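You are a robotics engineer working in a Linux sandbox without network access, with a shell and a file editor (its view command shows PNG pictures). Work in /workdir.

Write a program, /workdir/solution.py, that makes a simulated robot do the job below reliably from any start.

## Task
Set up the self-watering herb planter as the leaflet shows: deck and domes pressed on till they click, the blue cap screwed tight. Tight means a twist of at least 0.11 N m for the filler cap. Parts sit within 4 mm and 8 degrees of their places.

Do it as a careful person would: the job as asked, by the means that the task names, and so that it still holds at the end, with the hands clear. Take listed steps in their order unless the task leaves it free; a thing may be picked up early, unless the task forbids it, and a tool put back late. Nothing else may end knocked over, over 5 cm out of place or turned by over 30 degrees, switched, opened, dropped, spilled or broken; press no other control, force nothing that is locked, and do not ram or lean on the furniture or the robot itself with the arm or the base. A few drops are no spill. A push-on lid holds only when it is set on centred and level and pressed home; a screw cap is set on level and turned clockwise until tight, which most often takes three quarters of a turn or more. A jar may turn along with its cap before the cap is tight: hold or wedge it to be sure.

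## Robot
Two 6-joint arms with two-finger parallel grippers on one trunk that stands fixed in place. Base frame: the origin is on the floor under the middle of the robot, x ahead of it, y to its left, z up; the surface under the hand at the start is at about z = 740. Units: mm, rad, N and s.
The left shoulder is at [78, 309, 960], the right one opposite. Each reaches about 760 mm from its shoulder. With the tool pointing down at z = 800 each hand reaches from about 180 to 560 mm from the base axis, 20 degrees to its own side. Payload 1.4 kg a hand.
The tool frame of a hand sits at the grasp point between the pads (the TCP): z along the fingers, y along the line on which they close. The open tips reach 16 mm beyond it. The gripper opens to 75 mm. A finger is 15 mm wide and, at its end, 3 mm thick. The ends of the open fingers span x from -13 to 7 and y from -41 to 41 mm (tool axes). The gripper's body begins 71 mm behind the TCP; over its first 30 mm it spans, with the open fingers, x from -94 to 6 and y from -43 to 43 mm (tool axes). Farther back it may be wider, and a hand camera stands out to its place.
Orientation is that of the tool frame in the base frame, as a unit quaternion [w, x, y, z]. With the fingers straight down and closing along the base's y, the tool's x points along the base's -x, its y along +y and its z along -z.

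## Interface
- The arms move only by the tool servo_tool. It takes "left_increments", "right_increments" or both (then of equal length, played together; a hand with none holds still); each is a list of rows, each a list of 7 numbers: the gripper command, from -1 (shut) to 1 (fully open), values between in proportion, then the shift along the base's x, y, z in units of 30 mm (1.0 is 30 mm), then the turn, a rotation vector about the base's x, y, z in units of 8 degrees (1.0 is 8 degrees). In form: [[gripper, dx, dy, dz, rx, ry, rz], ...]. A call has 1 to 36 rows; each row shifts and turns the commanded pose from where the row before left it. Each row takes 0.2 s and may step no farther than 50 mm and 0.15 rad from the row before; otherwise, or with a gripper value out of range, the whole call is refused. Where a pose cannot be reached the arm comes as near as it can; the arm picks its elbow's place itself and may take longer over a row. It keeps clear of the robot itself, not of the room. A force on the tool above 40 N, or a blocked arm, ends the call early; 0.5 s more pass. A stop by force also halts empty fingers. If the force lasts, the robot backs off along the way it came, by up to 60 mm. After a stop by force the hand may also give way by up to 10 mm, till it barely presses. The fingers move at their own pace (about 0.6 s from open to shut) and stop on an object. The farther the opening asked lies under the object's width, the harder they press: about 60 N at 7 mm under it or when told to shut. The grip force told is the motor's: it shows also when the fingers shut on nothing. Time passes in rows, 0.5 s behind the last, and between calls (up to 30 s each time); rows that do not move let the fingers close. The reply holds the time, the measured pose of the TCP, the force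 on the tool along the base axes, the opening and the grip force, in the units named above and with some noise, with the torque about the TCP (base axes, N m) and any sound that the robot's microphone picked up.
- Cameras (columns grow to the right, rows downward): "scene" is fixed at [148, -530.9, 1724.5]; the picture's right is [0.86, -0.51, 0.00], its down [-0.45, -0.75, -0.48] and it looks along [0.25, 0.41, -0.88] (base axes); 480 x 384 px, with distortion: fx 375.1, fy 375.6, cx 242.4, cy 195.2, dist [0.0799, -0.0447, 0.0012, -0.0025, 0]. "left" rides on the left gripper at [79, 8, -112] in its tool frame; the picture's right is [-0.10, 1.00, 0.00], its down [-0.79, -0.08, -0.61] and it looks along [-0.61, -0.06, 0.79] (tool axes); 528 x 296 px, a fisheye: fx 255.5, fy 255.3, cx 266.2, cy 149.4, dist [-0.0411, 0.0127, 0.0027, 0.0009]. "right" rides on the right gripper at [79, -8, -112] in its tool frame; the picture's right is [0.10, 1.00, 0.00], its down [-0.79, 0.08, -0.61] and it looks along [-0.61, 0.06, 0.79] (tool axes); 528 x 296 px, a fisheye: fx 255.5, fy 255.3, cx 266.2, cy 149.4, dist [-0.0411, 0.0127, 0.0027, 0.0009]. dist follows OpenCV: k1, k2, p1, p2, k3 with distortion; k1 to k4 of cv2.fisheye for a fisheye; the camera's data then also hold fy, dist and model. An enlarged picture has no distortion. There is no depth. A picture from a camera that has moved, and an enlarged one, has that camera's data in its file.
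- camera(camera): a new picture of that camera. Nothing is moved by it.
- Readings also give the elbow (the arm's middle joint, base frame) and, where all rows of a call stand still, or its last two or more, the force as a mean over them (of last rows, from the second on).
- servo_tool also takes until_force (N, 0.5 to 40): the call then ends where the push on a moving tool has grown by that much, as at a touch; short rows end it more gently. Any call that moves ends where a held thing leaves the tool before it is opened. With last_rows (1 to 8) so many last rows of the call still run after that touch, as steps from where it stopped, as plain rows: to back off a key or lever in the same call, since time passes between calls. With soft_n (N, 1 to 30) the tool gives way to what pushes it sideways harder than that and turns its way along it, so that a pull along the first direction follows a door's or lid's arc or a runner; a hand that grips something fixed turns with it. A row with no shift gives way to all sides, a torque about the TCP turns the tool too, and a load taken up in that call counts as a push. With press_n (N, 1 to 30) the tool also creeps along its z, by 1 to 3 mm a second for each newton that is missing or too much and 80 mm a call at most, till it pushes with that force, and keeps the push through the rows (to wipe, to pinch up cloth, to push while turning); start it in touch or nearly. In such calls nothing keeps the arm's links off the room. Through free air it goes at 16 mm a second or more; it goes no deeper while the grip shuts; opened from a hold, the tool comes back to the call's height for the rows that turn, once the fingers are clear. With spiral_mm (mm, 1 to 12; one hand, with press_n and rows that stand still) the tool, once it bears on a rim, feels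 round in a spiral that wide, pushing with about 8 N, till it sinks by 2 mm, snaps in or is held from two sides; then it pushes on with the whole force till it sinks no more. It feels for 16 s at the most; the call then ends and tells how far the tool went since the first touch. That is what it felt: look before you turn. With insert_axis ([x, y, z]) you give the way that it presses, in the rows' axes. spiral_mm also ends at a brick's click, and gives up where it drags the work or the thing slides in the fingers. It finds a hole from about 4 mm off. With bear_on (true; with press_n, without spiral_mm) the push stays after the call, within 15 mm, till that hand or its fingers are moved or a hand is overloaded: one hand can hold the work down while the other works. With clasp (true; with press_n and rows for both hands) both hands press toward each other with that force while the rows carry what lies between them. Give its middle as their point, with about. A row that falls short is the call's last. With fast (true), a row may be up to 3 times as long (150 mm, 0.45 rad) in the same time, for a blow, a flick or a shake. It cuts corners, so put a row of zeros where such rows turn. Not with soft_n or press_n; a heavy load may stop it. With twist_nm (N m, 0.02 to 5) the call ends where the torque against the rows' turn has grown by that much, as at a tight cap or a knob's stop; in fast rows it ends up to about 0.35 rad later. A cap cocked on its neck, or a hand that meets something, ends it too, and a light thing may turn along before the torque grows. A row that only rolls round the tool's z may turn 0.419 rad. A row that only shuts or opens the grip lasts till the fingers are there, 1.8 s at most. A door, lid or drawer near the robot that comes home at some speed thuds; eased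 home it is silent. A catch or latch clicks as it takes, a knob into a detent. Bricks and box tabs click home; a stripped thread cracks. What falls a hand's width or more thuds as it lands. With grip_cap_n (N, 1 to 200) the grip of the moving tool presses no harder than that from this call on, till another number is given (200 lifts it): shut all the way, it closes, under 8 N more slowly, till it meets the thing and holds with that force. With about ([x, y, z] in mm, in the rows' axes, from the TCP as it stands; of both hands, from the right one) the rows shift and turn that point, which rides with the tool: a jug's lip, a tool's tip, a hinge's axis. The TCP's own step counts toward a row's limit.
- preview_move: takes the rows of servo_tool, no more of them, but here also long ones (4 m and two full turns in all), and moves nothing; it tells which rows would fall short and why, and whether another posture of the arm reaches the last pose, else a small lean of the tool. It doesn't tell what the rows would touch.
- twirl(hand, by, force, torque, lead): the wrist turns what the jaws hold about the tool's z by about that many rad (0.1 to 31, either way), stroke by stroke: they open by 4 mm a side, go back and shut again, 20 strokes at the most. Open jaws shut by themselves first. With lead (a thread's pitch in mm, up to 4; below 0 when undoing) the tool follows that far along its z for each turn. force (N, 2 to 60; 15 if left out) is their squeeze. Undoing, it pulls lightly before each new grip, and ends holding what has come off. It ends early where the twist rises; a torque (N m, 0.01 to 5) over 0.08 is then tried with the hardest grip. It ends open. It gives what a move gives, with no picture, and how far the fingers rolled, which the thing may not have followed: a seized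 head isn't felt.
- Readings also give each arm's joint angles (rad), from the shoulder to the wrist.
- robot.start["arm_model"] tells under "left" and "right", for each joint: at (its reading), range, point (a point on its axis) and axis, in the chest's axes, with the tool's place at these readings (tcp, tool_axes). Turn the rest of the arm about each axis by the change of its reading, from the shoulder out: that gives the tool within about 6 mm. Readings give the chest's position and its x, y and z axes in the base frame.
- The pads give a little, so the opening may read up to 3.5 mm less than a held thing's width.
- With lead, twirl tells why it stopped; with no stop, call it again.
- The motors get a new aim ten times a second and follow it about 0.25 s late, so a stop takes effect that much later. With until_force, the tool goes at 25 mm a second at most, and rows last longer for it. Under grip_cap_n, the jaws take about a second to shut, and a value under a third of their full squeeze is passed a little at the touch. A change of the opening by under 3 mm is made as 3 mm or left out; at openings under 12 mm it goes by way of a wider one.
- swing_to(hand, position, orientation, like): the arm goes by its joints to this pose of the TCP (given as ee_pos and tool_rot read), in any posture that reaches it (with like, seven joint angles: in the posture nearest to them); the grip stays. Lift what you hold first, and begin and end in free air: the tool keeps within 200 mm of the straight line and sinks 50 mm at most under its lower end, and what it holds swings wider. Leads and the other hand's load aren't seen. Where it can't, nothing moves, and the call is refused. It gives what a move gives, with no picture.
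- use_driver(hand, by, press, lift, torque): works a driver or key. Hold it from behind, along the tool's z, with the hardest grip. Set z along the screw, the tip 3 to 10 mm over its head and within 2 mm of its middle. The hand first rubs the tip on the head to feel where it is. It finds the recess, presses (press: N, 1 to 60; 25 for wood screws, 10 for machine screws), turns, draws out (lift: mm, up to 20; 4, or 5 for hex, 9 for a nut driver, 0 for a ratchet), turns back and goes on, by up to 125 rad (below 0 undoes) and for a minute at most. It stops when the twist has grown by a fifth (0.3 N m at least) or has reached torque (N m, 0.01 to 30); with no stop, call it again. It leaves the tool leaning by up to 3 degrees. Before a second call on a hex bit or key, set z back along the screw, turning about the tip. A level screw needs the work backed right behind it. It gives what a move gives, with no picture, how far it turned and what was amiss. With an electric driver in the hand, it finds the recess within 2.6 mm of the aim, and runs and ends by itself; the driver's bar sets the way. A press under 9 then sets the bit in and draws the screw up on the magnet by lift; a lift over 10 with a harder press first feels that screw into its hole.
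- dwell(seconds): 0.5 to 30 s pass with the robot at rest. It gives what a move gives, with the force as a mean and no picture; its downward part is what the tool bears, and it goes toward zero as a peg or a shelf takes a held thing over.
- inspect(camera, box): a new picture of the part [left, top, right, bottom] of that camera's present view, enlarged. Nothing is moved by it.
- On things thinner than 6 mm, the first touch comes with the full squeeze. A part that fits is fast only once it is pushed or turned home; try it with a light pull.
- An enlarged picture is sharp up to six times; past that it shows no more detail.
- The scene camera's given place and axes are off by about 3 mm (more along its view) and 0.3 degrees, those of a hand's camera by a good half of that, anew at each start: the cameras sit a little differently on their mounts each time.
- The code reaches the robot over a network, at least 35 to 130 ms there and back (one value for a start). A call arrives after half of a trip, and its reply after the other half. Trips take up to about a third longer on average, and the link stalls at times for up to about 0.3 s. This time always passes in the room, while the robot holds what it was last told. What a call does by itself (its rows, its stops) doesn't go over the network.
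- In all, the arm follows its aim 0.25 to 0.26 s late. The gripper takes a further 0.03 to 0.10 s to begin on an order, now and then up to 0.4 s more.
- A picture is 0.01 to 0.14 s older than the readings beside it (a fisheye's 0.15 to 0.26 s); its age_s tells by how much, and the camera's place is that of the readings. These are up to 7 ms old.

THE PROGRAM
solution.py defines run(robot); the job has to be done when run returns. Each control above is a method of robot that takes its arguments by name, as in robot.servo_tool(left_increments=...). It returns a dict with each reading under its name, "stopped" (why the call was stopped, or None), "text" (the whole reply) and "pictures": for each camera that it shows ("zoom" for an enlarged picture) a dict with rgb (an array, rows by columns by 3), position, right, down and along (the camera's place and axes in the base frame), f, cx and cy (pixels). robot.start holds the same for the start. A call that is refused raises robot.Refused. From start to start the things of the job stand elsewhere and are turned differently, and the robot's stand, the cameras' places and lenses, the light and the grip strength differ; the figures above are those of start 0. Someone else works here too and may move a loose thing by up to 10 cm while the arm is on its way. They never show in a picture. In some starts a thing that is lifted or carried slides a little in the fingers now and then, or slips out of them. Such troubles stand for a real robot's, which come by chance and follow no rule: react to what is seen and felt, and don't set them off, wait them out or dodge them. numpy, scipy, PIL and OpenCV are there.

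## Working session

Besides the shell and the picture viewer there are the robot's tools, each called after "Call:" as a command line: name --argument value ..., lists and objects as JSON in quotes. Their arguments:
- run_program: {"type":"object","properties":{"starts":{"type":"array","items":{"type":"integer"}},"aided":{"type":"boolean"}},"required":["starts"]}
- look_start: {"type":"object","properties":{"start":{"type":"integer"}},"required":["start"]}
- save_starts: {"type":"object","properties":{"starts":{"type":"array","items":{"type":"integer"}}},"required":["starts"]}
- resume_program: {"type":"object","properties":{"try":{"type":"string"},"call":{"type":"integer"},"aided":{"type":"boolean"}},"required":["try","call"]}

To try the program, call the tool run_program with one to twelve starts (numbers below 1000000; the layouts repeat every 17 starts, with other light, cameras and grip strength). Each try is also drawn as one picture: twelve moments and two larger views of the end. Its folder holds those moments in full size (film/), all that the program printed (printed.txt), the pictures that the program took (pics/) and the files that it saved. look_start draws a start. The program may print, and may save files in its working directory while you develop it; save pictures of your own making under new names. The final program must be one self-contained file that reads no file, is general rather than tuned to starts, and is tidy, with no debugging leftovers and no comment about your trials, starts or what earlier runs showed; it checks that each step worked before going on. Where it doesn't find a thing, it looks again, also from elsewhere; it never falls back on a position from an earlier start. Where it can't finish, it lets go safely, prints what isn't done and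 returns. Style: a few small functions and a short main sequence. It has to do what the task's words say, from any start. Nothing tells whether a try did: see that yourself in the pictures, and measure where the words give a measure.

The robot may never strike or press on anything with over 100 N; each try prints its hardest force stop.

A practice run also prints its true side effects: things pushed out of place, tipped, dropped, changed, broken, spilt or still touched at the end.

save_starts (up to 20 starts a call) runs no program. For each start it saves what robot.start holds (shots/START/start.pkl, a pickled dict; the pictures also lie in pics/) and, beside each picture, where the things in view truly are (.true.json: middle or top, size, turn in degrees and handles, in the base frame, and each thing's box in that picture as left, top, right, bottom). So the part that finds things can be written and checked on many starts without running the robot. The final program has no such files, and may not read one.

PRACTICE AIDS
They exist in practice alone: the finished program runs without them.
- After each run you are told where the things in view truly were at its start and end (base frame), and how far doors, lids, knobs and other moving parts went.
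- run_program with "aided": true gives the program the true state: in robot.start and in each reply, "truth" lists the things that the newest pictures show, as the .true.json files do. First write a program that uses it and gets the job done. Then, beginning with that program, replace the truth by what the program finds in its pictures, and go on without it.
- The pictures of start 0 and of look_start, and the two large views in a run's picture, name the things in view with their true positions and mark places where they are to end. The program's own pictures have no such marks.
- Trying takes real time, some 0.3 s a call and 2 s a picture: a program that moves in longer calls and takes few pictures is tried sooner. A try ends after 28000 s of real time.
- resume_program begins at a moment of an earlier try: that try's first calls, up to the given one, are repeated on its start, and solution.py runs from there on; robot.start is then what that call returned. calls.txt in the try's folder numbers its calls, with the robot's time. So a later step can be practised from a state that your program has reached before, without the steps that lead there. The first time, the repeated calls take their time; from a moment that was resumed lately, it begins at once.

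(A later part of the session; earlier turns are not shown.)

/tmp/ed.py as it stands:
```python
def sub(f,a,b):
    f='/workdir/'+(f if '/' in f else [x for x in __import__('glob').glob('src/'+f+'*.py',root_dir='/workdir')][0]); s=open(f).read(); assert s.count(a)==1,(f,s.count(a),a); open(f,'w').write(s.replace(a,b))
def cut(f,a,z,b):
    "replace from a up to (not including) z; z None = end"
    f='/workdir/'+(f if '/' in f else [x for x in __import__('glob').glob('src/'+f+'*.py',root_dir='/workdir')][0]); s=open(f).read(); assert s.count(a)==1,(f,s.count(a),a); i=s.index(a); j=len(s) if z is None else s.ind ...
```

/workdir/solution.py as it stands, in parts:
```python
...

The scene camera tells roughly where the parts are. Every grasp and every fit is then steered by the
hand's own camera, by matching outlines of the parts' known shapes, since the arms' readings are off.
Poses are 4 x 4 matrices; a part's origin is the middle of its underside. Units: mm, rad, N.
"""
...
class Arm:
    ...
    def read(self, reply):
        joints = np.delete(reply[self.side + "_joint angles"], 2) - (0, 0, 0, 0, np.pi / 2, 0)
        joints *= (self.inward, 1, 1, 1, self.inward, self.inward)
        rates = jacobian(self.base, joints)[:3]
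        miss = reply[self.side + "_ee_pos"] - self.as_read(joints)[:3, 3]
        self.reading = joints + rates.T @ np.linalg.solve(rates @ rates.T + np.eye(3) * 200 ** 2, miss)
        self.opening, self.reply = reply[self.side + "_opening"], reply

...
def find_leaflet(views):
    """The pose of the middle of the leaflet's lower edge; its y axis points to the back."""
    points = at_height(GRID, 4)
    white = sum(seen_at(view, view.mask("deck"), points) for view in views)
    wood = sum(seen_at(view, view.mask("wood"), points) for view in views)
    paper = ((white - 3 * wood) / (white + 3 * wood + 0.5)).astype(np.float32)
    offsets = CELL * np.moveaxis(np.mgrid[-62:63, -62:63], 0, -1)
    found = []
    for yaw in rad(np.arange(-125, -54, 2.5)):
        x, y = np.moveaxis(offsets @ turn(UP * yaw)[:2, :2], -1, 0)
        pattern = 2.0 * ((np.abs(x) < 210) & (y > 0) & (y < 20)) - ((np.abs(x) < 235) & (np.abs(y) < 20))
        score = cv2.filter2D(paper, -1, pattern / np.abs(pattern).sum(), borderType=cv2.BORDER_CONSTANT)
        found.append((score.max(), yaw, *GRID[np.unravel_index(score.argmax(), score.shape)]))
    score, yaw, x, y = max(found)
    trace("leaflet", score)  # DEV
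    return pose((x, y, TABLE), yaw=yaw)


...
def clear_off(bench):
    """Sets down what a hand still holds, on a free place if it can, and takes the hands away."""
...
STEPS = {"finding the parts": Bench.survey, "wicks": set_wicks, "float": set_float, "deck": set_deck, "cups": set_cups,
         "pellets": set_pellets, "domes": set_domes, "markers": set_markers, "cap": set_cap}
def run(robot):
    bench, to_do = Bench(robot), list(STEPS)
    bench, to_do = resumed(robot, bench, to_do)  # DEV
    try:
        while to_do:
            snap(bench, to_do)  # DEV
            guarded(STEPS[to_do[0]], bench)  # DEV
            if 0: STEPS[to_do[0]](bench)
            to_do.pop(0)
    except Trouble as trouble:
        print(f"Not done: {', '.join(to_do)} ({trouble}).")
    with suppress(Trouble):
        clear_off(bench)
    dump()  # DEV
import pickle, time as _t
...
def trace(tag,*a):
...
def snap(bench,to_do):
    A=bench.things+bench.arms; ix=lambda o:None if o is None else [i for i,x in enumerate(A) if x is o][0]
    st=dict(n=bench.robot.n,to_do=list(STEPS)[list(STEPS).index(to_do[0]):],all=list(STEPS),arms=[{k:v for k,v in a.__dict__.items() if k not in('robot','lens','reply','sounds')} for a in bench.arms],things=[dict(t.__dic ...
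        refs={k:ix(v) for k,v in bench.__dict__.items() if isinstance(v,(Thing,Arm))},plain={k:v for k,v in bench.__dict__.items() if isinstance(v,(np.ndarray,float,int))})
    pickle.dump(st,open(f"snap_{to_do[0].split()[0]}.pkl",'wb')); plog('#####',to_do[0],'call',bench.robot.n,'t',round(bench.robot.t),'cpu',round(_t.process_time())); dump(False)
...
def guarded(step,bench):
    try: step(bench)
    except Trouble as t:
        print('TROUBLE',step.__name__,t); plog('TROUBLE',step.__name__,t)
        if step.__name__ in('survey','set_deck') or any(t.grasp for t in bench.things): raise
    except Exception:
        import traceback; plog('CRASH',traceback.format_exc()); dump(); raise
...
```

```bash
cd /workdir && cat /tmp/ed.py && cat /tmp/simall.sh && sed -n 1,200p dev/sim.py | head -120; python -c "import pyflakes" 
```

```text
def sub(f,a,b):
    f='/workdir/'+(f if '/' in f else [x for x in __import__('glob').glob('src/'+f+'*.py',root_dir='/workdir')][0]); s=open(f).read(); assert s.count(a)==1,(f,s.count(a),a); open(f,'w').write(s.replace(a,b))
def cut(f,a,z,b):
    "replace from a up to (not including) z; z None = end"
    f='/workdir/'+(f if '/' in f else [x for x in __import__('glob').glob('src/'+f+'*.py',root_dir='/workdir')][0]); s=open(f).read(); assert s.count(a)==1,(f,s.count(a),a); i=s.index(a); j=len(s) if z is None else s.index(z,i+1); open(f,'w').write(s[:i]+b+s[j:])
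cd /workdir; export OMP_NUM_THREADS=1; nproc >/dev/null; echo "$@" | tr ' ' '\n' | xargs -P $(nproc) -I{} python dev/sim.py {} 2>&1 | sed 's/  */ /g' | grep -v -e 'TROUBLE set_cap' | sort -n -s | awk "!s[\$0]++" | tail -40
# smoke test with an ideal arm and no vision; usage: sim.py layouts...
exec(open('/workdir/dev/off.py').read()); exec(open('/workdir/src/z_main.py').read())
import time,os,traceback; os.chdir('/tmp')
class Fake:
    class Refused(Exception): pass
    def __init__(s): s.start=FR.start; s.t=0; s.arms={}; s.calls=0
    def servo_tool(s,**k):
        side='left' if 'left_increments' in k else 'right'; a=s.arms[side]; rows=k[side+'_increments']; s.t+=.2*len(rows)+.6; s.calls+=1
        assert 1<=len(rows)<=36 and np.isfinite(rows).all()
        for r in rows:
            a.T=pose(a.T[:3,3]+np.array(r[1:4])*30,turn(np.array(r[4:])*rad(8))@a.T[:3,:3]); c=solve_joints(a.base,a.T)
            if np.isnan(c).any() or (c<LOW-.1).any() or (c>HIGH+.1).any(): plog('   !! command out of reach',c)
            else: a.q=np.clip(a.q,c-FRICTION,c+FRICTION)
        return s.reply(side,rows[-1][0])
    def swing_to(s,hand,position,orientation,like):
        a=s.arms[hand]; a.T=pose(position,Rotation.from_quat(np.roll(orientation,-1)).as_matrix()); s.t+=.8; s.calls+=1; return s.reply(hand,a.opening_asked/37.5-1)
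    def reply(s,side,g):
        a=s.arms[side]; q=a.q*(a.inward,1,1,1,a.inward,a.inward)+(0,0,0,0,np.pi/2,0)
        return {side+'_joint angles':np.insert(q,2,0),side+'_ee_pos':a.as_read(a.q)[:3,3],side+'_opening':max((g+1)*37.5,s.width),side+'_gripper_force':0,side+'_ft_force':0,side+'_moment':np.zeros(3),'text':'heard: snap' if s.click else '','stopped':None,'time':s.t}
_take,_bear=close_on,Arm.bear
def close_on(b,t,g,f): R.width=g.width-1; return _take(b,t,g,f)
def bear(a,f): 
    q=a.q; R.click=True; x=_bear(a,f); R.click=False; a.q=q; a.T=a.aim=a.as_read(q); a.reading=q; return x
Arm.bear=bear
class V: pass
_stroke=stroke
def stroke(c,g,s): _stroke(c,g,s); c.local[2,3]=max(c.local[2,3]-2,TOP); return s
_let=let_go
def let_go(g): R.width=0; _let(g)
def keep(*a): pass
_slip=slip_in
def slip_in(*a): _slip(*a); return True
def look(b,arm,at=None): v=V(); v.camera=arm.camera; R.pics+=1; return v
Bench.shown=lambda *a:1; Bench.look=look; Bench.sight=lambda *a,**k:True
def survey(b):
    for a in b.arms: b.park(a)
    T=[Thing(k,p) for k,p in truth(S)]; X=pickle.load(open('/workdir/dev/extra.pkl','rb')).get(S%17,[]) if os.path.exists('/workdir/dev/extra.pkl') else []
    for k,p in X+[('dome',(330,520)),('dome',(560,470)),('dome',(430,620)),('cap',(620,-300)),('wick',(400,-400)),('cup',(300,400)),('pellet',(450,450))]:
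        if sum(t.kind==k for t in T)<COUNTS.get(k,0) and all(norm(t.place[:2,3]-p)>25 for t in T): T.append(Thing(k,pose((*p,TABLE))))
    d={t.kind:t for t in T}; b.trough,b.deck=d['trough'],d['deck']; b.deck_home=b.deck.place
    for m in MARKERS: d[m].mouth=14.; T.append(Thing('rack',pose(-8*UP),d[m]))
    b.things+=T+[Thing('holder',pose((366,b.deck.place[1,3]-275,TABLE),yaw=np.pi/2))]; b.table=(GRID[...,0]>245)&(GRID[...,1]>-500)&(GRID[...,1]<700)
    if 'tweak' in globals(): tweak(b)
STEPS[list(STEPS)[0]]=survey
for S in map(int,sys.argv[1:]):
    R=Fake(); R.width=0; R.click=False; R.pics=0; LOG.clear(); TR.clear(); t0=time.time()
    _init=Arm.__init__
    def init(a,r,side,so): _init(a,r,side,so); a.T=a.aim; a.q=a.reading; R.arms[side]=a
    Arm.__init__=init
    try: run(R)
    except Exception: traceback.print_exc()
    Arm.__init__=_init
    o=''
    for l in LOG:
        if l.startswith('=='):
            m=re.match(r'== (\w+) .*(left|right) (-?\d+) (\S+)(?: to .* (\S+))?',l); c=float((m[5] or m[4]).split('/')[0]); o+=' '+m[4]*(m[1]=='screw'); o+=f' {m[1][:2]}{m[2][0].upper()}{m[3]}'+(f'({c:.1f})' if c>3 else '')
        if l.startswith(('   way','   !!','REACH','   stock')): o+=' '+l.strip().replace('stock ','')[:24]
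    print(S,o,'| t',round(R.t),'calls',R.calls,'pics',R.pics,'cpu',round(time.time()-t0),flush=True)Traceback (most recent call last):
  File "<string>", line 1, in <module>
    import pyflakes
ModuleNotFoundError: No module named 'pyflakes'
```

```bash
cd /workdir && python - <<'E'
exec(open('/tmp/ed.py').read())
cut('a','The scene camera tells roughly','Poses are 4','''The hands' cameras first look over the table, which finds the parts and tells how far the arms' readings are off.
Every grasp and every fit is then steered by the hand's own camera, by matching outlines of the parts' known shapes.
''')
sub('e','''    score, yaw, x, y = max(found)
    trace("leaflet", score)  # DEV
''','''    _, yaw, x, y = max(found)
''') if 'trace("leaflet"' in open('src/e_find.py').read() else sub('f','''    score, yaw, x, y = max(found)
    trace("leaflet", score)  # DEV
''','''    _, yaw, x, y = max(found)
''')
sub('z','''            guarded(STEPS[to_do[0]], bench)  # DEV
            if 0: STEPS[to_do[0]](bench)
''','''            STEPS[to_do[0]](bench)
''')
sub('z','''    except Trouble as trouble:
        print(f"Not done: {', '.join(to_do)} ({trouble}).")
    with suppress(Trouble):
        clear_off(bench)
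''','''    except (Trouble, robot.Refused) as trouble:
        print(f"Not done: {', '.join(to_do)} ({trouble}).")
    with suppress(Trouble, robot.Refused):
        clear_off(bench)
''')
sub('z','''            snap(bench, to_do)  # DEV
''','''            snap(bench, to_do)  # DEV
            guarded(STEPS[to_do.pop(0)], bench); continue  # DEV
''')
E
cat > final.sh <<'E'
#!/bin/sh
# the final single file, without the lines for development
cd /workdir; cat src/*.py | grep -v '# DEV$' | python -c "
import re,sys
sys.stdout.write(re.sub(r'\n{4,}','\n\n\n',sys.stdin.read()))" > solution.py; python -c "import solution"
E
chmod +x final.sh; ./final.sh; wc solution.py; grep -n -E 'trace|tell\(|snap\(|dump|DEV|guarded|resumed|truth|open\(' solution.py; awk 'length>125' solution.py | wc -l
cat > dev/lint.py <<'E'
import ast,sys,builtins,collections
src=open('/workdir/solution.py').read(); t=ast.parse(src)
loads=collections.Counter(n.id for n in ast.walk(t) if isinstance(n,ast.Name) and isinstance(n.ctx,ast.Load))
attrs=collections.Counter(n.attr for n in ast.walk(t) if isinstance(n,ast.Attribute) and isinstance(n.ctx,ast.Load))
stores={n.id for n in ast.walk(t) if isinstance(n,ast.Name) and isinstance(n.ctx,ast.Store)}|{n.name for n in ast.walk(t) if isinstance(n,(ast.FunctionDef,ast.ClassDef,ast.ExceptHandler))}|{a.arg for n in ast.walk(t) if isinstance(n,ast.arguments) for a in n.args+n.kwonlyargs+[x for x in (n.vararg,n.kwarg) if x]}|{(a.asname or a.name) for n in ast.walk(t) if isinstance(n,(ast.Import,ast.ImportFrom)) for a in n.names}
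print('undefined',[k for k in loads if k not in stores and not hasattr(builtins,k)])
print('unused',[k for k in stores if k and k not in loads and k not in attrs and not k.startswith('_')])
print('unused attrs',{n.attr for n in ast.walk(t) if isinstance(n,ast.Attribute) and isinstance(n.ctx,ast.Store) and n.attr not in attrs})
for f in ast.walk(t):
    if isinstance(f,ast.FunctionDef):
        L={n.id for n in ast.walk(f) if isinstance(n,ast.Name) and isinstance(n.ctx,ast.Load)}
        S={n.id for n in ast.walk(f) if isinstance(n,ast.Name) and isinstance(n.ctx,ast.Store)}|{a.arg for a in f.args.args}
        u=[k for k in S-L if k not in('_','self')]
        if u: print(f.name,u)
E
python dev/lint.py; tail -22 solution.py
```

```text
 1889 12155 94069 solution.py
3
undefined []
unused []
unused attrs set()
            with suppress(Trouble):
                bring(bench, thing, rests_for(bench, thing, thing))
        if thing.grasp:
            set_down(bench, thing)
    if bench.active:
        bench.park(bench.active)


STEPS = {"finding the parts": Bench.survey, "wicks": set_wicks, "float": set_float, "deck": set_deck, "cups": set_cups,
         "pellets": set_pellets, "domes": set_domes, "markers": set_markers, "cap": set_cap}


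def run(robot):
    bench, to_do = Bench(robot), list(STEPS)
    try:
        while to_do:
            STEPS[to_do[0]](bench)
            to_do.pop(0)
    except (Trouble, robot.Refused) as trouble:
        print(f"Not done: {', '.join(to_do)} ({trouble}).")
    with suppress(Trouble, robot.Refused):
        clear_off(bench)
```

Call:
run_program --starts '[96,97,98,99,100,101,104,105,106,108,112,121]'

```text
start 96: the program ran to its end; ended at 1470 s after 853 calls; force stops 0; side effects: none; picture: runs/024_start96/film.png
truly, at the start (base frame, mm): planter trough middle [515.0, 41.0, 772.0], turned -94.0 degrees; clay wick middle [440.0, -362.0, 760.0], turned -179.0 degrees; plant cup middle [738.0, 410.0, 761.0], turned 62.0 degrees; peat pellet middle [318.0, 373.0, 763.0], turned -133.0 degrees; basil marker middle [624.0, -306.0, 770.0], turned -91.0 degrees; clay wick middle [282.0, -136.0, 760.0], turned 171.0 degrees; plant cup middle [562.0, 270.0, 761.0], turned 87.0 degrees; peat pellet middle [347.0, 313.0, 763.0], turned -26.0 degrees; thyme marker middle [626.0, -166.0, 770.0], turned -91.0 degrees; clay wick middle [612.0, -79.0, 760.0], turned 110.0 degrees; plant cup middle [552.0, 542.0, 761.0], turned 172.0 degrees; peat pellet middle [429.0, 255.0, 763.0], turned 70.0 degrees; mint marker middle [625.0, -236.0, 770.0], turned -91.0 degrees; level float middle [536.0, -198.0, 781.0], turned -96.0 degrees; planter deck middle [349.0, 66.0, 757.0], turned -93.0 degrees; seed dome middle [451.0, 359.0, 762.0], turned -169.0 degrees
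truly, at the end (base frame, mm): planter trough middle [514.0, 40.0, 772.0], turned -95.0 degrees; plant cup middle [525.0, 69.0, 804.0], turned 28.0 degrees; peat pellet middle [525.0, 70.0, 810.0], turned 170.0 degrees; basil marker middle [478.0, 143.0, 832.0], turned -95.0 degrees; plant cup middle [530.0, 139.0, 804.0], turned 72.0 degrees; peat pellet middle [519.0, 0.0, 810.0], turned -63.0 degrees; thyme marker middle [473.0, 74.0, 832.0], turned -95.0 degrees; plant cup middle [519.0, 0.0, 804.0], turned 109.0 degrees; peat pellet middle [531.0, 139.0, 810.0], turned 49.0 degrees; mint marker middle [467.0, 4.0, 832.0], turned -94.0 degrees; level float middle [477.0, -67.0, 787.0], turned -80.0 degrees; planter deck middle [514.0, 40.0, 815.0], turned -95.0 degrees; seed dome middle [530.0, 139.0, 836.0], turned 155.0 degrees; seed dome middle [519.0, 0.0, 836.0], turned 68.0 degrees; seed dome middle [525.0, 69.0, 836.0], turned -40.0 degrees; filler cap middle [527.0, -71.0, 819.0], turned 78.0 degrees

start 97: the program ran to its end; ended at 1416 s after 835 calls; force stops 0; side effects: none; picture: runs/024_start97/film.png
truly, at the start (base frame, mm): planter trough middle [506.0, 76.0, 772.0], turned -90.0 degrees; clay wick middle [570.0, -361.0, 760.0], turned -135.0 degrees; plant cup middle [365.0, 571.0, 761.0], turned 90.0 degrees; peat pellet middle [558.0, 365.0, 763.0], turned 87.0 degrees; basil marker middle [631.0, -219.0, 770.0], turned -84.0 degrees; clay wick middle [297.0, -251.0, 760.0], turned -26.0 degrees; plant cup middle [636.0, 294.0, 761.0], turned -16.0 degrees; peat pellet middle [448.0, 328.0, 763.0], turned -41.0 degrees; thyme marker middle [617.0, -80.0, 770.0], turned -84.0 degrees; clay wick middle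 [292.0, -306.0, 760.0], turned -138.0 degrees; plant cup middle [373.0, 287.0, 761.0], turned -22.0 degrees; peat pellet middle [564.0, 304.0, 763.0], turned 32.0 degrees; mint marker middle [624.0, -150.0, 770.0], turned -84.0 degrees; level float middle [438.0, -185.0, 781.0], turned -127.0 degrees; planter deck middle [351.0, 36.0, 757.0], turned -90.0 degrees; seed dome middle [363.0, 388.0, 762.0], turned -156.0 degrees
truly, at the end (base frame, mm): planter trough middle [506.0, 76.0, 772.0], turned -91.0 degrees; plant cup middle [514.0, 36.0, 804.0], turned 12.0 degrees; peat pellet middle [514.0, 35.0, 810.0], turned 33.0 degrees; basil marker middle [463.0, 176.0, 832.0], turned -91.0 degrees; plant cup middle [515.0, 175.0, 804.0], turned -33.0 degrees; peat pellet middle [515.0, 105.0, 810.0], turned -83.0 degrees; thyme marker middle [462.0, 106.0, 832.0], turned -91.0 degrees; plant cup middle [515.0, 106.0, 804.0], turned -60.0 degrees; peat pellet middle [515.0, 174.0, 810.0], turned 11.0 degrees; mint marker middle [462.0, 37.0, 832.0], turned -91.0 degrees; level float middle [477.0, -34.0, 787.0], turned -116.0 degrees; planter deck middle [506.0, 76.0, 815.0], turned -91.0 degrees; seed dome middle [515.0, 175.0, 836.0], turned 164.0 degrees; seed dome middle [514.0, 36.0, 836.0], turned 3.0 degrees; seed dome middle [515.0, 106.0, 836.0], turned -160.0 degrees; filler cap middle [527.0, -34.0, 819.0], turned -17.0 degrees

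start 98: the program ran to its end; ended at 1349 s after 769 calls; force stops 0; side effects: none; picture: runs/024_start98/film.png
truly, at the start (base frame, mm): planter trough middle [515.0, 38.0, 772.0], turned -91.0 degrees; clay wick middle [691.0, -222.0, 760.0], turned 113.0 degrees; plant cup middle [438.0, 362.0, 761.0], turned -73.0 degrees; peat pellet middle [419.0, 453.0, 763.0], turned 77.0 degrees; basil marker middle [541.0, -319.0, 770.0], turned -107.0 degrees; clay wick middle [427.0, -180.0, 760.0], turned 121.0 degrees; plant cup middle [363.0, 344.0, 761.0], turned 2.0 degrees; peat pellet middle [711.0, 423.0, 763.0], turned 100.0 degrees; thyme marker middle [582.0, -185.0, 770.0], turned -107.0 degrees; clay wick middle [464.0, -135.0, 760.0], turned 129.0 degrees; plant cup middle [338.0, 521.0, 761.0], turned 17.0 degrees; peat pellet middle [573.0, 237.0, 763.0], turned 82.0 degrees; mint marker middle [562.0, -252.0, 770.0], turned -107.0 degrees; level float middle [480.0, -195.0, 781.0], turned -56.0 degrees; planter deck middle [355.0, 64.0, 757.0], turned -99.0 degrees; seed dome middle [520.0, 392.0, 762.0], turned -77.0 degrees
truly, at the end (base frame, mm): planter trough middle [513.0, 37.0, 772.0], turned -91.0 degrees; plant cup middle [524.0, 137.0, 804.0], turned -93.0 degrees; peat pellet middle [523.0, 67.0, 810.0], turned 28.0 degrees; basil marker middle [472.0, 139.0, 832.0], turned -92.0 degrees; plant cup middle [523.0, 67.0, 804.0], turned -40.0 degrees; peat pellet middle [522.0, -3.0, 810.0], turned 50.0 degrees; thyme marker middle [471.0, 69.0, 832.0], turned -92.0 degrees; plant cup middle [521.0, -3.0, 804.0], turned -55.0 degrees; peat pellet middle [524.0, 136.0, 810.0], turned 32.0 degrees; mint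 marker middle [468.0, -1.0, 832.0], turned -91.0 degrees; level float middle [483.0, -72.0, 787.0], turned -48.0 degrees; planter deck middle [513.0, 37.0, 815.0], turned -91.0 degrees; seed dome middle [523.0, 67.0, 836.0], turned -134.0 degrees; seed dome middle [524.0, 137.0, 836.0], turned -68.0 degrees; seed dome middle [521.0, -3.0, 836.0], turned -98.0 degrees; filler cap middle [533.0, -73.0, 819.0], turned -94.0 degrees

start 99: the program ran to its end; ended at 1534 s after 870 calls; force stops 0; side effects: none; picture: runs/024_start99/film.png
truly, at the start (base frame, mm): planter trough middle [549.0, -69.0, 772.0], turned -81.0 degrees; clay wick middle [548.0, -249.0, 760.0], turned -10.0 degrees; plant cup middle [309.0, 202.0, 761.0], turned 121.0 degrees; peat pellet middle [423.0, 211.0, 763.0], turned -163.0 degrees; basil marker middle [522.0, -450.0, 770.0], turned -87.0 degrees; clay wick middle [429.0, -371.0, 760.0], turned 124.0 degrees; plant cup middle [387.0, 454.0, 761.0], turned -93.0 degrees; peat pellet middle [633.0, 298.0, 763.0], turned -164.0 degrees; thyme marker middle [514.0, -310.0, 770.0], turned -87.0 degrees; clay wick middle [280.0, -131.0, 760.0], turned 124.0 degrees; plant cup middle [516.0, 353.0, 761.0], turned 11.0 degrees; peat pellet middle [363.0, 305.0, 763.0], turned 48.0 degrees; mint marker middle [518.0, -380.0, 770.0], turned -87.0 degrees; level float middle [458.0, -320.0, 781.0], turned -110.0 degrees; planter deck middle [373.0, -43.0, 757.0], turned -93.0 degrees; seed dome middle [496.0, 254.0, 762.0], turned 173.0 degrees
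truly, at the end (base frame, mm): planter trough middle [545.0, -70.0, 772.0], turned -83.0 degrees; plant cup middle [541.0, 30.0, 804.0], turned 120.0 degrees; peat pellet middle [550.0, -40.0, 810.0], turned 173.0 degrees; basil marker middle [489.0, 23.0, 832.0], turned -82.0 degrees; plant cup middle [559.0, -108.0, 804.0], turned 177.0 degrees; peat pellet middle [541.0, 30.0, 810.0], turned 163.0 degrees; thyme marker middle [498.0, -45.0, 832.0], turned -83.0 degrees; plant cup middle [550.0, -39.0, 804.0], turned -33.0 degrees; peat pellet middle [559.0, -108.0, 810.0], turned -34.0 degrees; mint marker middle [507.0, -115.0, 832.0], turned -82.0 degrees; level float middle [532.0, -182.0, 787.0], turned -92.0 degrees; planter deck middle [545.0, -70.0, 815.0], turned -83.0 degrees; seed dome middle [559.0, -108.0, 836.0], turned 81.0 degrees; seed dome middle [550.0, -39.0, 836.0], turned -98.0 degrees; seed dome middle [541.0, 30.0, 836.0], turned 141.0 degrees; filler cap middle [581.0, -176.0, 819.0], turned 47.0 degrees

start 100: the program ran to its end; ended at 1570 s after 902 calls; force stops 0; side effects: none; picture: runs/024_start100/film.png
truly, at the start (base frame, mm): planter trough middle [510.0, -74.0, 772.0], turned -90.0 degrees; clay wick middle [407.0, -419.0, 760.0], turned 17.0 degrees; plant cup middle [418.0, 221.0, 761.0], turned 172.0 degrees; peat pellet middle [572.0, 311.0, 763.0], turned -93.0 degrees; basil marker middle [573.0, -419.0, 770.0], turned -73.0 degrees; clay wick middle [656.0, -403.0, 760.0], turned 175.0 degrees; plant cup middle [590.0, 133.0, 761.0], turned -41.0 degrees; peat pellet middle [615.0, -41.0, 763.0], turned -178.0 degrees; thyme marker middle [533.0, -285.0, 770.0], turned -73.0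 degrees; clay wick middle [482.0, -378.0, 760.0], turned -176.0 degrees; plant cup middle [340.0, 386.0, 761.0], turned 140.0 degrees; peat pellet middle [478.0, 146.0, 763.0], turned 159.0 degrees; mint marker middle [553.0, -352.0, 770.0], turned -73.0 degrees; level float middle [438.0, -287.0, 781.0], turned -106.0 degrees; planter deck middle [342.0, 6.0, 757.0], turned -93.0 degrees; seed dome middle [417.0, 337.0, 762.0], turned -87.0 degrees
truly, at the end (base frame, mm): planter trough middle [510.0, -74.0, 772.0], turned -89.0 degrees; plant cup middle [518.0, -43.0, 804.0], turned 138.0 degrees; peat pellet middle [518.0, -113.0, 810.0], turned 89.0 degrees; plant cup middle [518.0, -114.0, 804.0], turned 41.0 degrees; mint marker middle [466.0, -115.0, 832.0], turned -89.0 degrees; level float middle [483.0, -184.0, 787.0], turned -86.0 degrees; planter deck middle [510.0, -74.0, 815.0], turned -90.0 degrees; seed dome middle [518.0, -43.0, 836.0], turned -136.0 degrees; seed dome middle [518.0, -114.0, 836.0], turned 138.0 degrees; seed dome middle [518.0, 25.0, 836.0], turned -178.0 degrees; filler cap middle [533.0, -184.0, 819.0], turned -173.0 degrees; wick holder middle [369.0, -318.0, 748.0], turned -90.0 degrees; marker holder middle [553.0, -352.0, 750.0], turned -73.0 degrees

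start 101: the program ran to its end; ended at 772 s after 459 calls; force stops 0; side effects: none; picture: runs/024_start101/film.png
truly, at the start (base frame, mm): planter trough middle [540.0, -21.0, 772.0], turned -90.0 degrees; clay wick middle [572.0, -196.0, 760.0], turned -21.0 degrees; plant cup middle [502.0, 244.0, 761.0], turned -104.0 degrees; peat pellet middle [574.0, 203.0, 763.0], turned 111.0 degrees; basil marker middle [528.0, -398.0, 770.0], turned -94.0 degrees; clay wick middle [423.0, -398.0, 760.0], turned -120.0 degrees; plant cup middle [330.0, 520.0, 761.0], turned 3.0 degrees; peat pellet middle [303.0, 231.0, 763.0], turned -68.0 degrees; thyme marker middle [538.0, -258.0, 770.0], turned -94.0 degrees; clay wick middle [627.0, -310.0, 760.0], turned 4.0 degrees; plant cup middle [307.0, 439.0, 761.0], turned 43.0 degrees; peat pellet middle [759.0, 357.0, 763.0], turned 8.0 degrees; mint marker middle [533.0, -328.0, 770.0], turned -94.0 degrees; level float middle [462.0, -264.0, 781.0], turned -73.0 degrees; planter deck middle [361.0, -15.0, 757.0], turned -91.0 degrees; seed dome middle [418.0, 374.0, 762.0], turned -108.0 degrees
truly, at the end (base frame, mm): planter trough middle [541.0, -21.0, 772.0], turned -90.0 degrees; plant cup middle [548.0, 79.0, 804.0], turned -115.0 degrees; peat pellet middle [548.0, 80.0, 810.0], turned 108.0 degrees; basil marker middle [528.0, -398.0, 770.0], turned -94.0 degrees; plant cup middle [549.0, -60.0, 804.0], turned -99.0 degrees; peat pellet middle [549.0, -61.0, 810.0], turned -107.0 degrees; thyme marker middle [538.0, -258.0, 770.0], turned -94.0 degrees; plant cup middle [549.0, 8.0, 804.0], turned -38.0 degrees; peat pellet middle [759.0, 357.0, 763.0], turned 8.0 degrees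; mint marker middle [533.0, -328.0, 770.0], turned -94.0 degrees; level float middle [513.0, -132.0, 787.0], turned -54.0 degrees; planter deck middle [541.0, -21.0, 815.0], turned -90.0 degrees; seed dome middle [418.0, 374.0, 762.0], turned -108.0 degrees; seed dome middle [425.0, 187.0, 762.0], turned -161.0 degrees; seed dome middle [580.0, 475.0, 762.0], turned -164.0 degrees; filler cap middle [290.0, -296.0, 748.0], turned 172.0 degrees
Not done: pellets, domes, markers, cap (there is no way to bring the pellet to its place).

start 104: the program ran to its end; ended at 1489 s after 855 calls; force stops 0; side effects: none; picture: runs/024_start104/film.png
truly, at the start (base frame, mm): planter trough middle [548.0, 124.0, 772.0], turned 87.0 degrees; clay wick middle [479.0, -257.0, 760.0], turned 121.0 degrees; plant cup middle [484.0, 482.0, 761.0], turned -152.0 degrees; peat pellet middle [527.0, 385.0, 763.0], turned -93.0 degrees; basil marker middle [567.0, -225.0, 770.0], turned -84.0 degrees; clay wick middle [544.0, -325.0, 760.0], turned 133.0 degrees; plant cup middle [572.0, 663.0, 761.0], turned 76.0 degrees; peat pellet middle [617.0, 328.0, 763.0], turned 151.0 degrees; thyme marker middle [552.0, -86.0, 770.0], turned -84.0 degrees; clay wick middle [288.0, -262.0, 760.0], turned 16.0 degrees; plant cup middle [382.0, 662.0, 761.0], turned 104.0 degrees; peat pellet middle [636.0, 563.0, 763.0], turned -49.0 degrees; mint marker middle [559.0, -155.0, 770.0], turned -84.0 degrees; level float middle [457.0, -74.0, 781.0], turned -70.0 degrees; planter deck middle [352.0, 128.0, 757.0], turned -94.0 degrees; seed dome middle [304.0, 515.0, 762.0], turned -33.0 degrees
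truly, at the end (base frame, mm): planter trough middle [548.0, 124.0, 772.0], turned 87.0 degrees; plant cup middle [534.0, 25.0, 804.0], turned 151.0 degrees; peat pellet middle [539.0, 95.0, 810.0], turned -140.0 degrees; basil marker middle [585.0, 21.0, 832.0], turned -94.0 degrees; plant cup middle [538.0, 95.0, 804.0], turned -5.0 degrees; peat pellet middle [535.0, 25.0, 810.0], turned 128.0 degrees; thyme marker middle [589.0, 91.0, 832.0], turned -93.0 degrees; plant cup middle [542.0, 163.0, 804.0], turned 32.0 degrees; peat pellet middle [543.0, 164.0, 810.0], turned -103.0 degrees; mint marker middle [594.0, 161.0, 832.0], turned -93.0 degrees; level float middle [581.0, 232.0, 787.0], turned -32.0 degrees; planter deck middle [548.0, 124.0, 815.0], turned 87.0 degrees; seed dome middle [542.0, 163.0, 836.0], turned -127.0 degrees; seed dome middle [538.0, 95.0, 836.0], turned 94.0 degrees; seed dome middle [534.0, 25.0, 836.0], turned -179.0 degrees; filler cap middle [532.0, 235.0, 819.0], turned 2.0 degrees

start 105: the program ran to its end; ended at 1494 s after 869 calls; force stops 0; side effects: none; picture: runs/024_start105/film.png
truly, at the start (base frame, mm): planter trough middle [521.0, 26.0, 772.0], turned 86.0 degrees; clay wick middle [422.0, -161.0, 760.0], turned -103.0 degrees; plant cup middle [657.0, 268.0, 761.0], turned -19.0 degrees; peat pellet middle [348.0, 468.0, 763.0], turned -45.0 degrees; basil marker middle [574.0, -352.0, 770.0], turned -82.0 degrees; clay wick middle [511.0, -152.0, 760.0], turned -88.0 degrees; plant cup middle [417.0, 258.0, 761.0], turned -152.0 degrees; peat pellet middle [732.0, 499.0, 763.0], turned -38.0 degrees; thyme marker middle [555.0, -213.0, 770.0], turned -82.0 degrees; clay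 wick middle [269.0, -199.0, 760.0], turned 131.0 degrees; plant cup middle [626.0, 385.0, 761.0], turned 91.0 degrees; peat pellet middle [281.0, 333.0, 763.0], turned 122.0 degrees; mint marker middle [564.0, -282.0, 770.0], turned -82.0 degrees; level float middle [431.0, -234.0, 781.0], turned -100.0 degrees; planter deck middle [362.0, 52.0, 757.0], turned -89.0 degrees; seed dome middle [528.0, 291.0, 762.0], turned -165.0 degrees
truly, at the end (base frame, mm): planter trough middle [521.0, 26.0, 772.0], turned 86.0 degrees; plant cup middle [512.0, -4.0, 804.0], turned -53.0 degrees; peat pellet middle [512.0, -4.0, 810.0], turned -107.0 degrees; basil marker middle [559.0, -76.0, 832.0], turned -93.0 degrees; plant cup middle [507.0, -73.0, 804.0], turned 173.0 degrees; peat pellet middle [507.0, -73.0, 810.0], turned -121.0 degrees; thyme marker middle [563.0, -7.0, 832.0], turned -94.0 degrees; plant cup middle [515.0, 66.0, 804.0], turned 66.0 degrees; peat pellet middle [515.0, 66.0, 810.0], turned 45.0 degrees; mint marker middle [568.0, 64.0, 832.0], turned -95.0 degrees; level float middle [556.0, 134.0, 787.0], turned -34.0 degrees; planter deck middle [521.0, 26.0, 815.0], turned 86.0 degrees; seed dome middle [515.0, 66.0, 836.0], turned 172.0 degrees; seed dome middle [512.0, -4.0, 836.0], turned 172.0 degrees; seed dome middle [507.0, -73.0, 836.0], turned 76.0 degrees; filler cap middle [506.0, 137.0, 819.0], turned 137.0 degrees

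start 106: the program ran to its end; ended at 1360 s after 774 calls; force stops 0; side effects: none; picture: runs/024_start106/film.png
truly, at the start (base frame, mm): planter trough middle [520.0, 35.0, 772.0], turned 85.0 degrees; clay wick middle [233.0, -174.0, 760.0], turned 105.0 degrees; plant cup middle [259.0, 268.0, 761.0], turned -159.0 degrees; peat pellet middle [284.0, 514.0, 763.0], turned -24.0 degrees; basil marker middle [502.0, -310.0, 770.0], turned -92.0 degrees; clay wick middle [538.0, -371.0, 760.0], turned -28.0 degrees; plant cup middle [384.0, 332.0, 761.0], turned -36.0 degrees; peat pellet middle [606.0, 362.0, 763.0], turned -62.0 degrees; thyme marker middle [506.0, -170.0, 770.0], turned -92.0 degrees; clay wick middle [364.0, -134.0, 760.0], turned -118.0 degrees; plant cup middle [269.0, 410.0, 761.0], turned -159.0 degrees; peat pellet middle [690.0, 430.0, 763.0], turned -151.0 degrees; mint marker middle [504.0, -240.0, 770.0], turned -92.0 degrees; level float middle [397.0, -193.0, 781.0], turned -59.0 degrees; planter deck middle [285.0, 42.0, 757.0], turned -90.0 degrees; seed dome middle [527.0, 282.0, 762.0], turned 13.0 degrees
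truly, at the end (base frame, mm): planter trough middle [520.0, 36.0, 772.0], turned 85.0 degrees; plant cup middle [504.0, -64.0, 804.0], turned 156.0 degrees; peat pellet middle [517.0, 76.0, 810.0], turned -100.0 degrees; basil marker middle [556.0, -67.0, 832.0], turned -95.0 degrees; plant cup middle [510.0, 7.0, 804.0], turned -82.0 degrees; peat pellet middle [511.0, 7.0, 810.0], turned -106.0 degrees; thyme marker middle [563.0, 2.0, 832.0], turned -95.0 degrees; plant cup middle [516.0, 76.0, 804.0], turned 118.0 degrees; peat pellet middle [505.0, -63.0, 810.0], turned 154.0 degrees; mint marker middle [567.0, 72.0, 832.0], turned -94.0 degrees; level float middle [557.0, 143.0, 787.0], turned -25.0 degrees; planter deck middle [520.0, 36.0, 815.0], turned 85.0 degrees; seed dome middle [510.0, 7.0, 836.0], turned -22.0 degrees; seed dome middle [504.0, -64.0, 836.0], turned -57.0 degrees; seed dome middle [516.0, 76.0, 836.0], turned 103.0 degrees; filler cap middle [508.0, 147.0, 819.0], turned -26.0 degrees

start 108: the program ran to its end; ended at 1569 s after 929 calls; force stops 0; side effects: none; picture: runs/024_start108/film.png
truly, at the start (base frame, mm): planter trough middle [554.0, 61.0, 772.0], turned -93.0 degrees; clay wick middle [417.0, -242.0, 760.0], turned -153.0 degrees; plant cup middle [594.0, 564.0, 761.0], turned 9.0 degrees; peat pellet middle [474.0, 321.0, 763.0], turned 101.0 degrees; basil marker middle [570.0, -311.0, 770.0], turned -71.0 degrees; clay wick middle [309.0, -181.0, 760.0], turned -140.0 degrees; plant cup middle [315.0, 279.0, 761.0], turned 175.0 degrees; peat pellet middle [509.0, 260.0, 763.0], turned -67.0 degrees; thyme marker middle [525.0, -179.0, 770.0], turned -71.0 degrees; clay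 wick middle [575.0, -396.0, 760.0], turned -156.0 degrees; plant cup middle [381.0, 472.0, 761.0], turned -160.0 degrees; peat pellet middle [406.0, 263.0, 763.0], turned -11.0 degrees; mint marker middle [547.0, -245.0, 770.0], turned -71.0 degrees; level float middle [433.0, -150.0, 781.0], turned -113.0 degrees; planter deck middle [352.0, 47.0, 757.0], turned -90.0 degrees; seed dome middle [610.0, 288.0, 762.0], turned 171.0 degrees
truly, at the end (base frame, mm): planter trough middle [552.0, 61.0, 772.0], turned -94.0 degrees; plant cup middle [557.0, 20.0, 804.0], turned -60.0 degrees; peat pellet middle [558.0, 20.0, 810.0], turned 62.0 degrees; basil marker middle [515.0, 163.0, 832.0], turned -94.0 degrees; plant cup middle [566.0, 159.0, 804.0], turned -158.0 degrees; peat pellet middle [566.0, 159.0, 810.0], turned -41.0 degrees; thyme marker middle [510.0, 94.0, 832.0], turned -94.0 degrees; plant cup middle [562.0, 90.0, 804.0], turned 147.0 degrees; peat pellet middle [562.0, 90.0, 810.0], turned -25.0 degrees; mint marker middle [506.0, 24.0, 832.0], turned -93.0 degrees; level float middle [517.0, -47.0, 787.0], turned -106.0 degrees; planter deck middle [552.0, 61.0, 815.0], turned -94.0 degrees; seed dome middle [566.0, 159.0, 836.0], turned -162.0 degrees; seed dome middle [562.0, 90.0, 836.0], turned 90.0 degrees; seed dome middle [557.0, 20.0, 836.0], turned -101.0 degrees; filler cap middle [567.0, -50.0, 819.0], turned -162.0 degrees

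start 112: the program ran to its end; ended at 1488 s after 858 calls; force stops 0; side effects: none; picture: runs/024_start112/film.png
truly, at the start (base frame, mm): planter trough middle [524.0, 52.0, 772.0], turned -90.0 degrees; clay wick middle [424.0, -253.0, 760.0], turned -9.0 degrees; plant cup middle [484.0, 286.0, 761.0], turned -81.0 degrees; peat pellet middle [627.0, 10.0, 763.0], turned 174.0 degrees; basil marker middle [524.0, -299.0, 770.0], turned -90.0 degrees; clay wick middle [590.0, -200.0, 760.0], turned 38.0 degrees; plant cup middle [365.0, 305.0, 761.0], turned -74.0 degrees; peat pellet middle [623.0, 105.0, 763.0], turned 72.0 degrees; thyme marker middle [523.0, -159.0, 770.0], turned -90.0 degrees; clay wick middle [572.0, -328.0, 760.0], turned -149.0 degrees; plant cup middle [554.0, 488.0, 761.0], turned -86.0 degrees; peat pellet middle [352.0, 388.0, 763.0], turned -14.0 degrees; mint marker middle [523.0, -229.0, 770.0], turned -90.0 degrees; level float middle [440.0, -187.0, 781.0], turned -93.0 degrees; planter deck middle [370.0, 72.0, 757.0], turned 86.0 degrees; seed dome middle [629.0, 297.0, 762.0], turned 171.0 degrees
truly, at the end (base frame, mm): planter trough middle [523.0, 51.0, 772.0], turned -90.0 degrees; plant cup middle [532.0, 151.0, 804.0], turned -105.0 degrees; peat pellet middle [533.0, 81.0, 810.0], turned 172.0 degrees; basil marker middle [480.0, 151.0, 832.0], turned -90.0 degrees; plant cup middle [532.0, 81.0, 804.0], turned -98.0 degrees; peat pellet middle [533.0, 151.0, 810.0], turned 51.0 degrees; thyme marker middle [480.0, 82.0, 832.0], turned -91.0 degrees; plant cup middle [532.0, 11.0, 804.0], turned -138.0 degrees; peat pellet middle [532.0, 11.0, 810.0], turned -57.0 degrees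; mint marker middle [479.0, 12.0, 832.0], turned -90.0 degrees; level float middle [495.0, -58.0, 787.0], turned -76.0 degrees; planter deck middle [523.0, 51.0, 815.0], turned -90.0 degrees; seed dome middle [532.0, 151.0, 836.0], turned 149.0 degrees; seed dome middle [532.0, 81.0, 836.0], turned -84.0 degrees; seed dome middle [532.0, 11.0, 836.0], turned -62.0 degrees; filler cap middle [544.0, -59.0, 819.0], turned -165.0 degrees

start 121: the program ran to its end; ended at 1398 s after 832 calls; force stops 0; side effects: none; picture: runs/024_start121/film.png
truly, at the start (base frame, mm): planter trough middle [548.0, 124.0, 772.0], turned 87.0 degrees; clay wick middle [479.0, -257.0, 760.0], turned 121.0 degrees; plant cup middle [484.0, 482.0, 761.0], turned -152.0 degrees; peat pellet middle [527.0, 385.0, 763.0], turned -93.0 degrees; basil marker middle [567.0, -225.0, 770.0], turned -84.0 degrees; clay wick middle [544.0, -325.0, 760.0], turned 133.0 degrees; plant cup middle [572.0, 663.0, 761.0], turned 76.0 degrees; peat pellet middle [617.0, 328.0, 763.0], turned 151.0 degrees; thyme marker middle [552.0, -86.0, 770.0], turned -84.0 degrees; clay wick middle [288.0, -262.0, 760.0], turned 16.0 degrees; plant cup middle [382.0, 662.0, 761.0], turned 104.0 degrees; peat pellet middle [636.0, 563.0, 763.0], turned -49.0 degrees; mint marker middle [559.0, -155.0, 770.0], turned -84.0 degrees; level float middle [457.0, -74.0, 781.0], turned -70.0 degrees; planter deck middle [352.0, 128.0, 757.0], turned -94.0 degrees; seed dome middle [304.0, 515.0, 762.0], turned -33.0 degrees
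truly, at the end (base frame, mm): planter trough middle [547.0, 124.0, 772.0], turned 87.0 degrees; plant cup middle [534.0, 24.0, 804.0], turned 156.0 degrees; peat pellet middle [537.0, 94.0, 810.0], turned -124.0 degrees; basil marker middle [586.0, 22.0, 832.0], turned -92.0 degrees; plant cup middle [538.0, 94.0, 804.0], turned 13.0 degrees; peat pellet middle [534.0, 24.0, 810.0], turned 135.0 degrees; thyme marker middle [590.0, 91.0, 832.0], turned -92.0 degrees; plant cup middle [541.0, 164.0, 804.0], turned 32.0 degrees; peat pellet middle [542.0, 164.0, 810.0], turned -94.0 degrees; mint marker middle [593.0, 161.0, 832.0], turned -94.0 degrees; level float middle [580.0, 232.0, 787.0], turned -33.0 degrees; planter deck middle [547.0, 124.0, 815.0], turned 87.0 degrees; seed dome middle [541.0, 164.0, 836.0], turned -126.0 degrees; seed dome middle [538.0, 94.0, 836.0], turned 94.0 degrees; seed dome middle [534.0, 24.0, 836.0], turned -177.0 degrees; filler cap middle [531.0, 235.0, 819.0], turned -8.0 degrees
```

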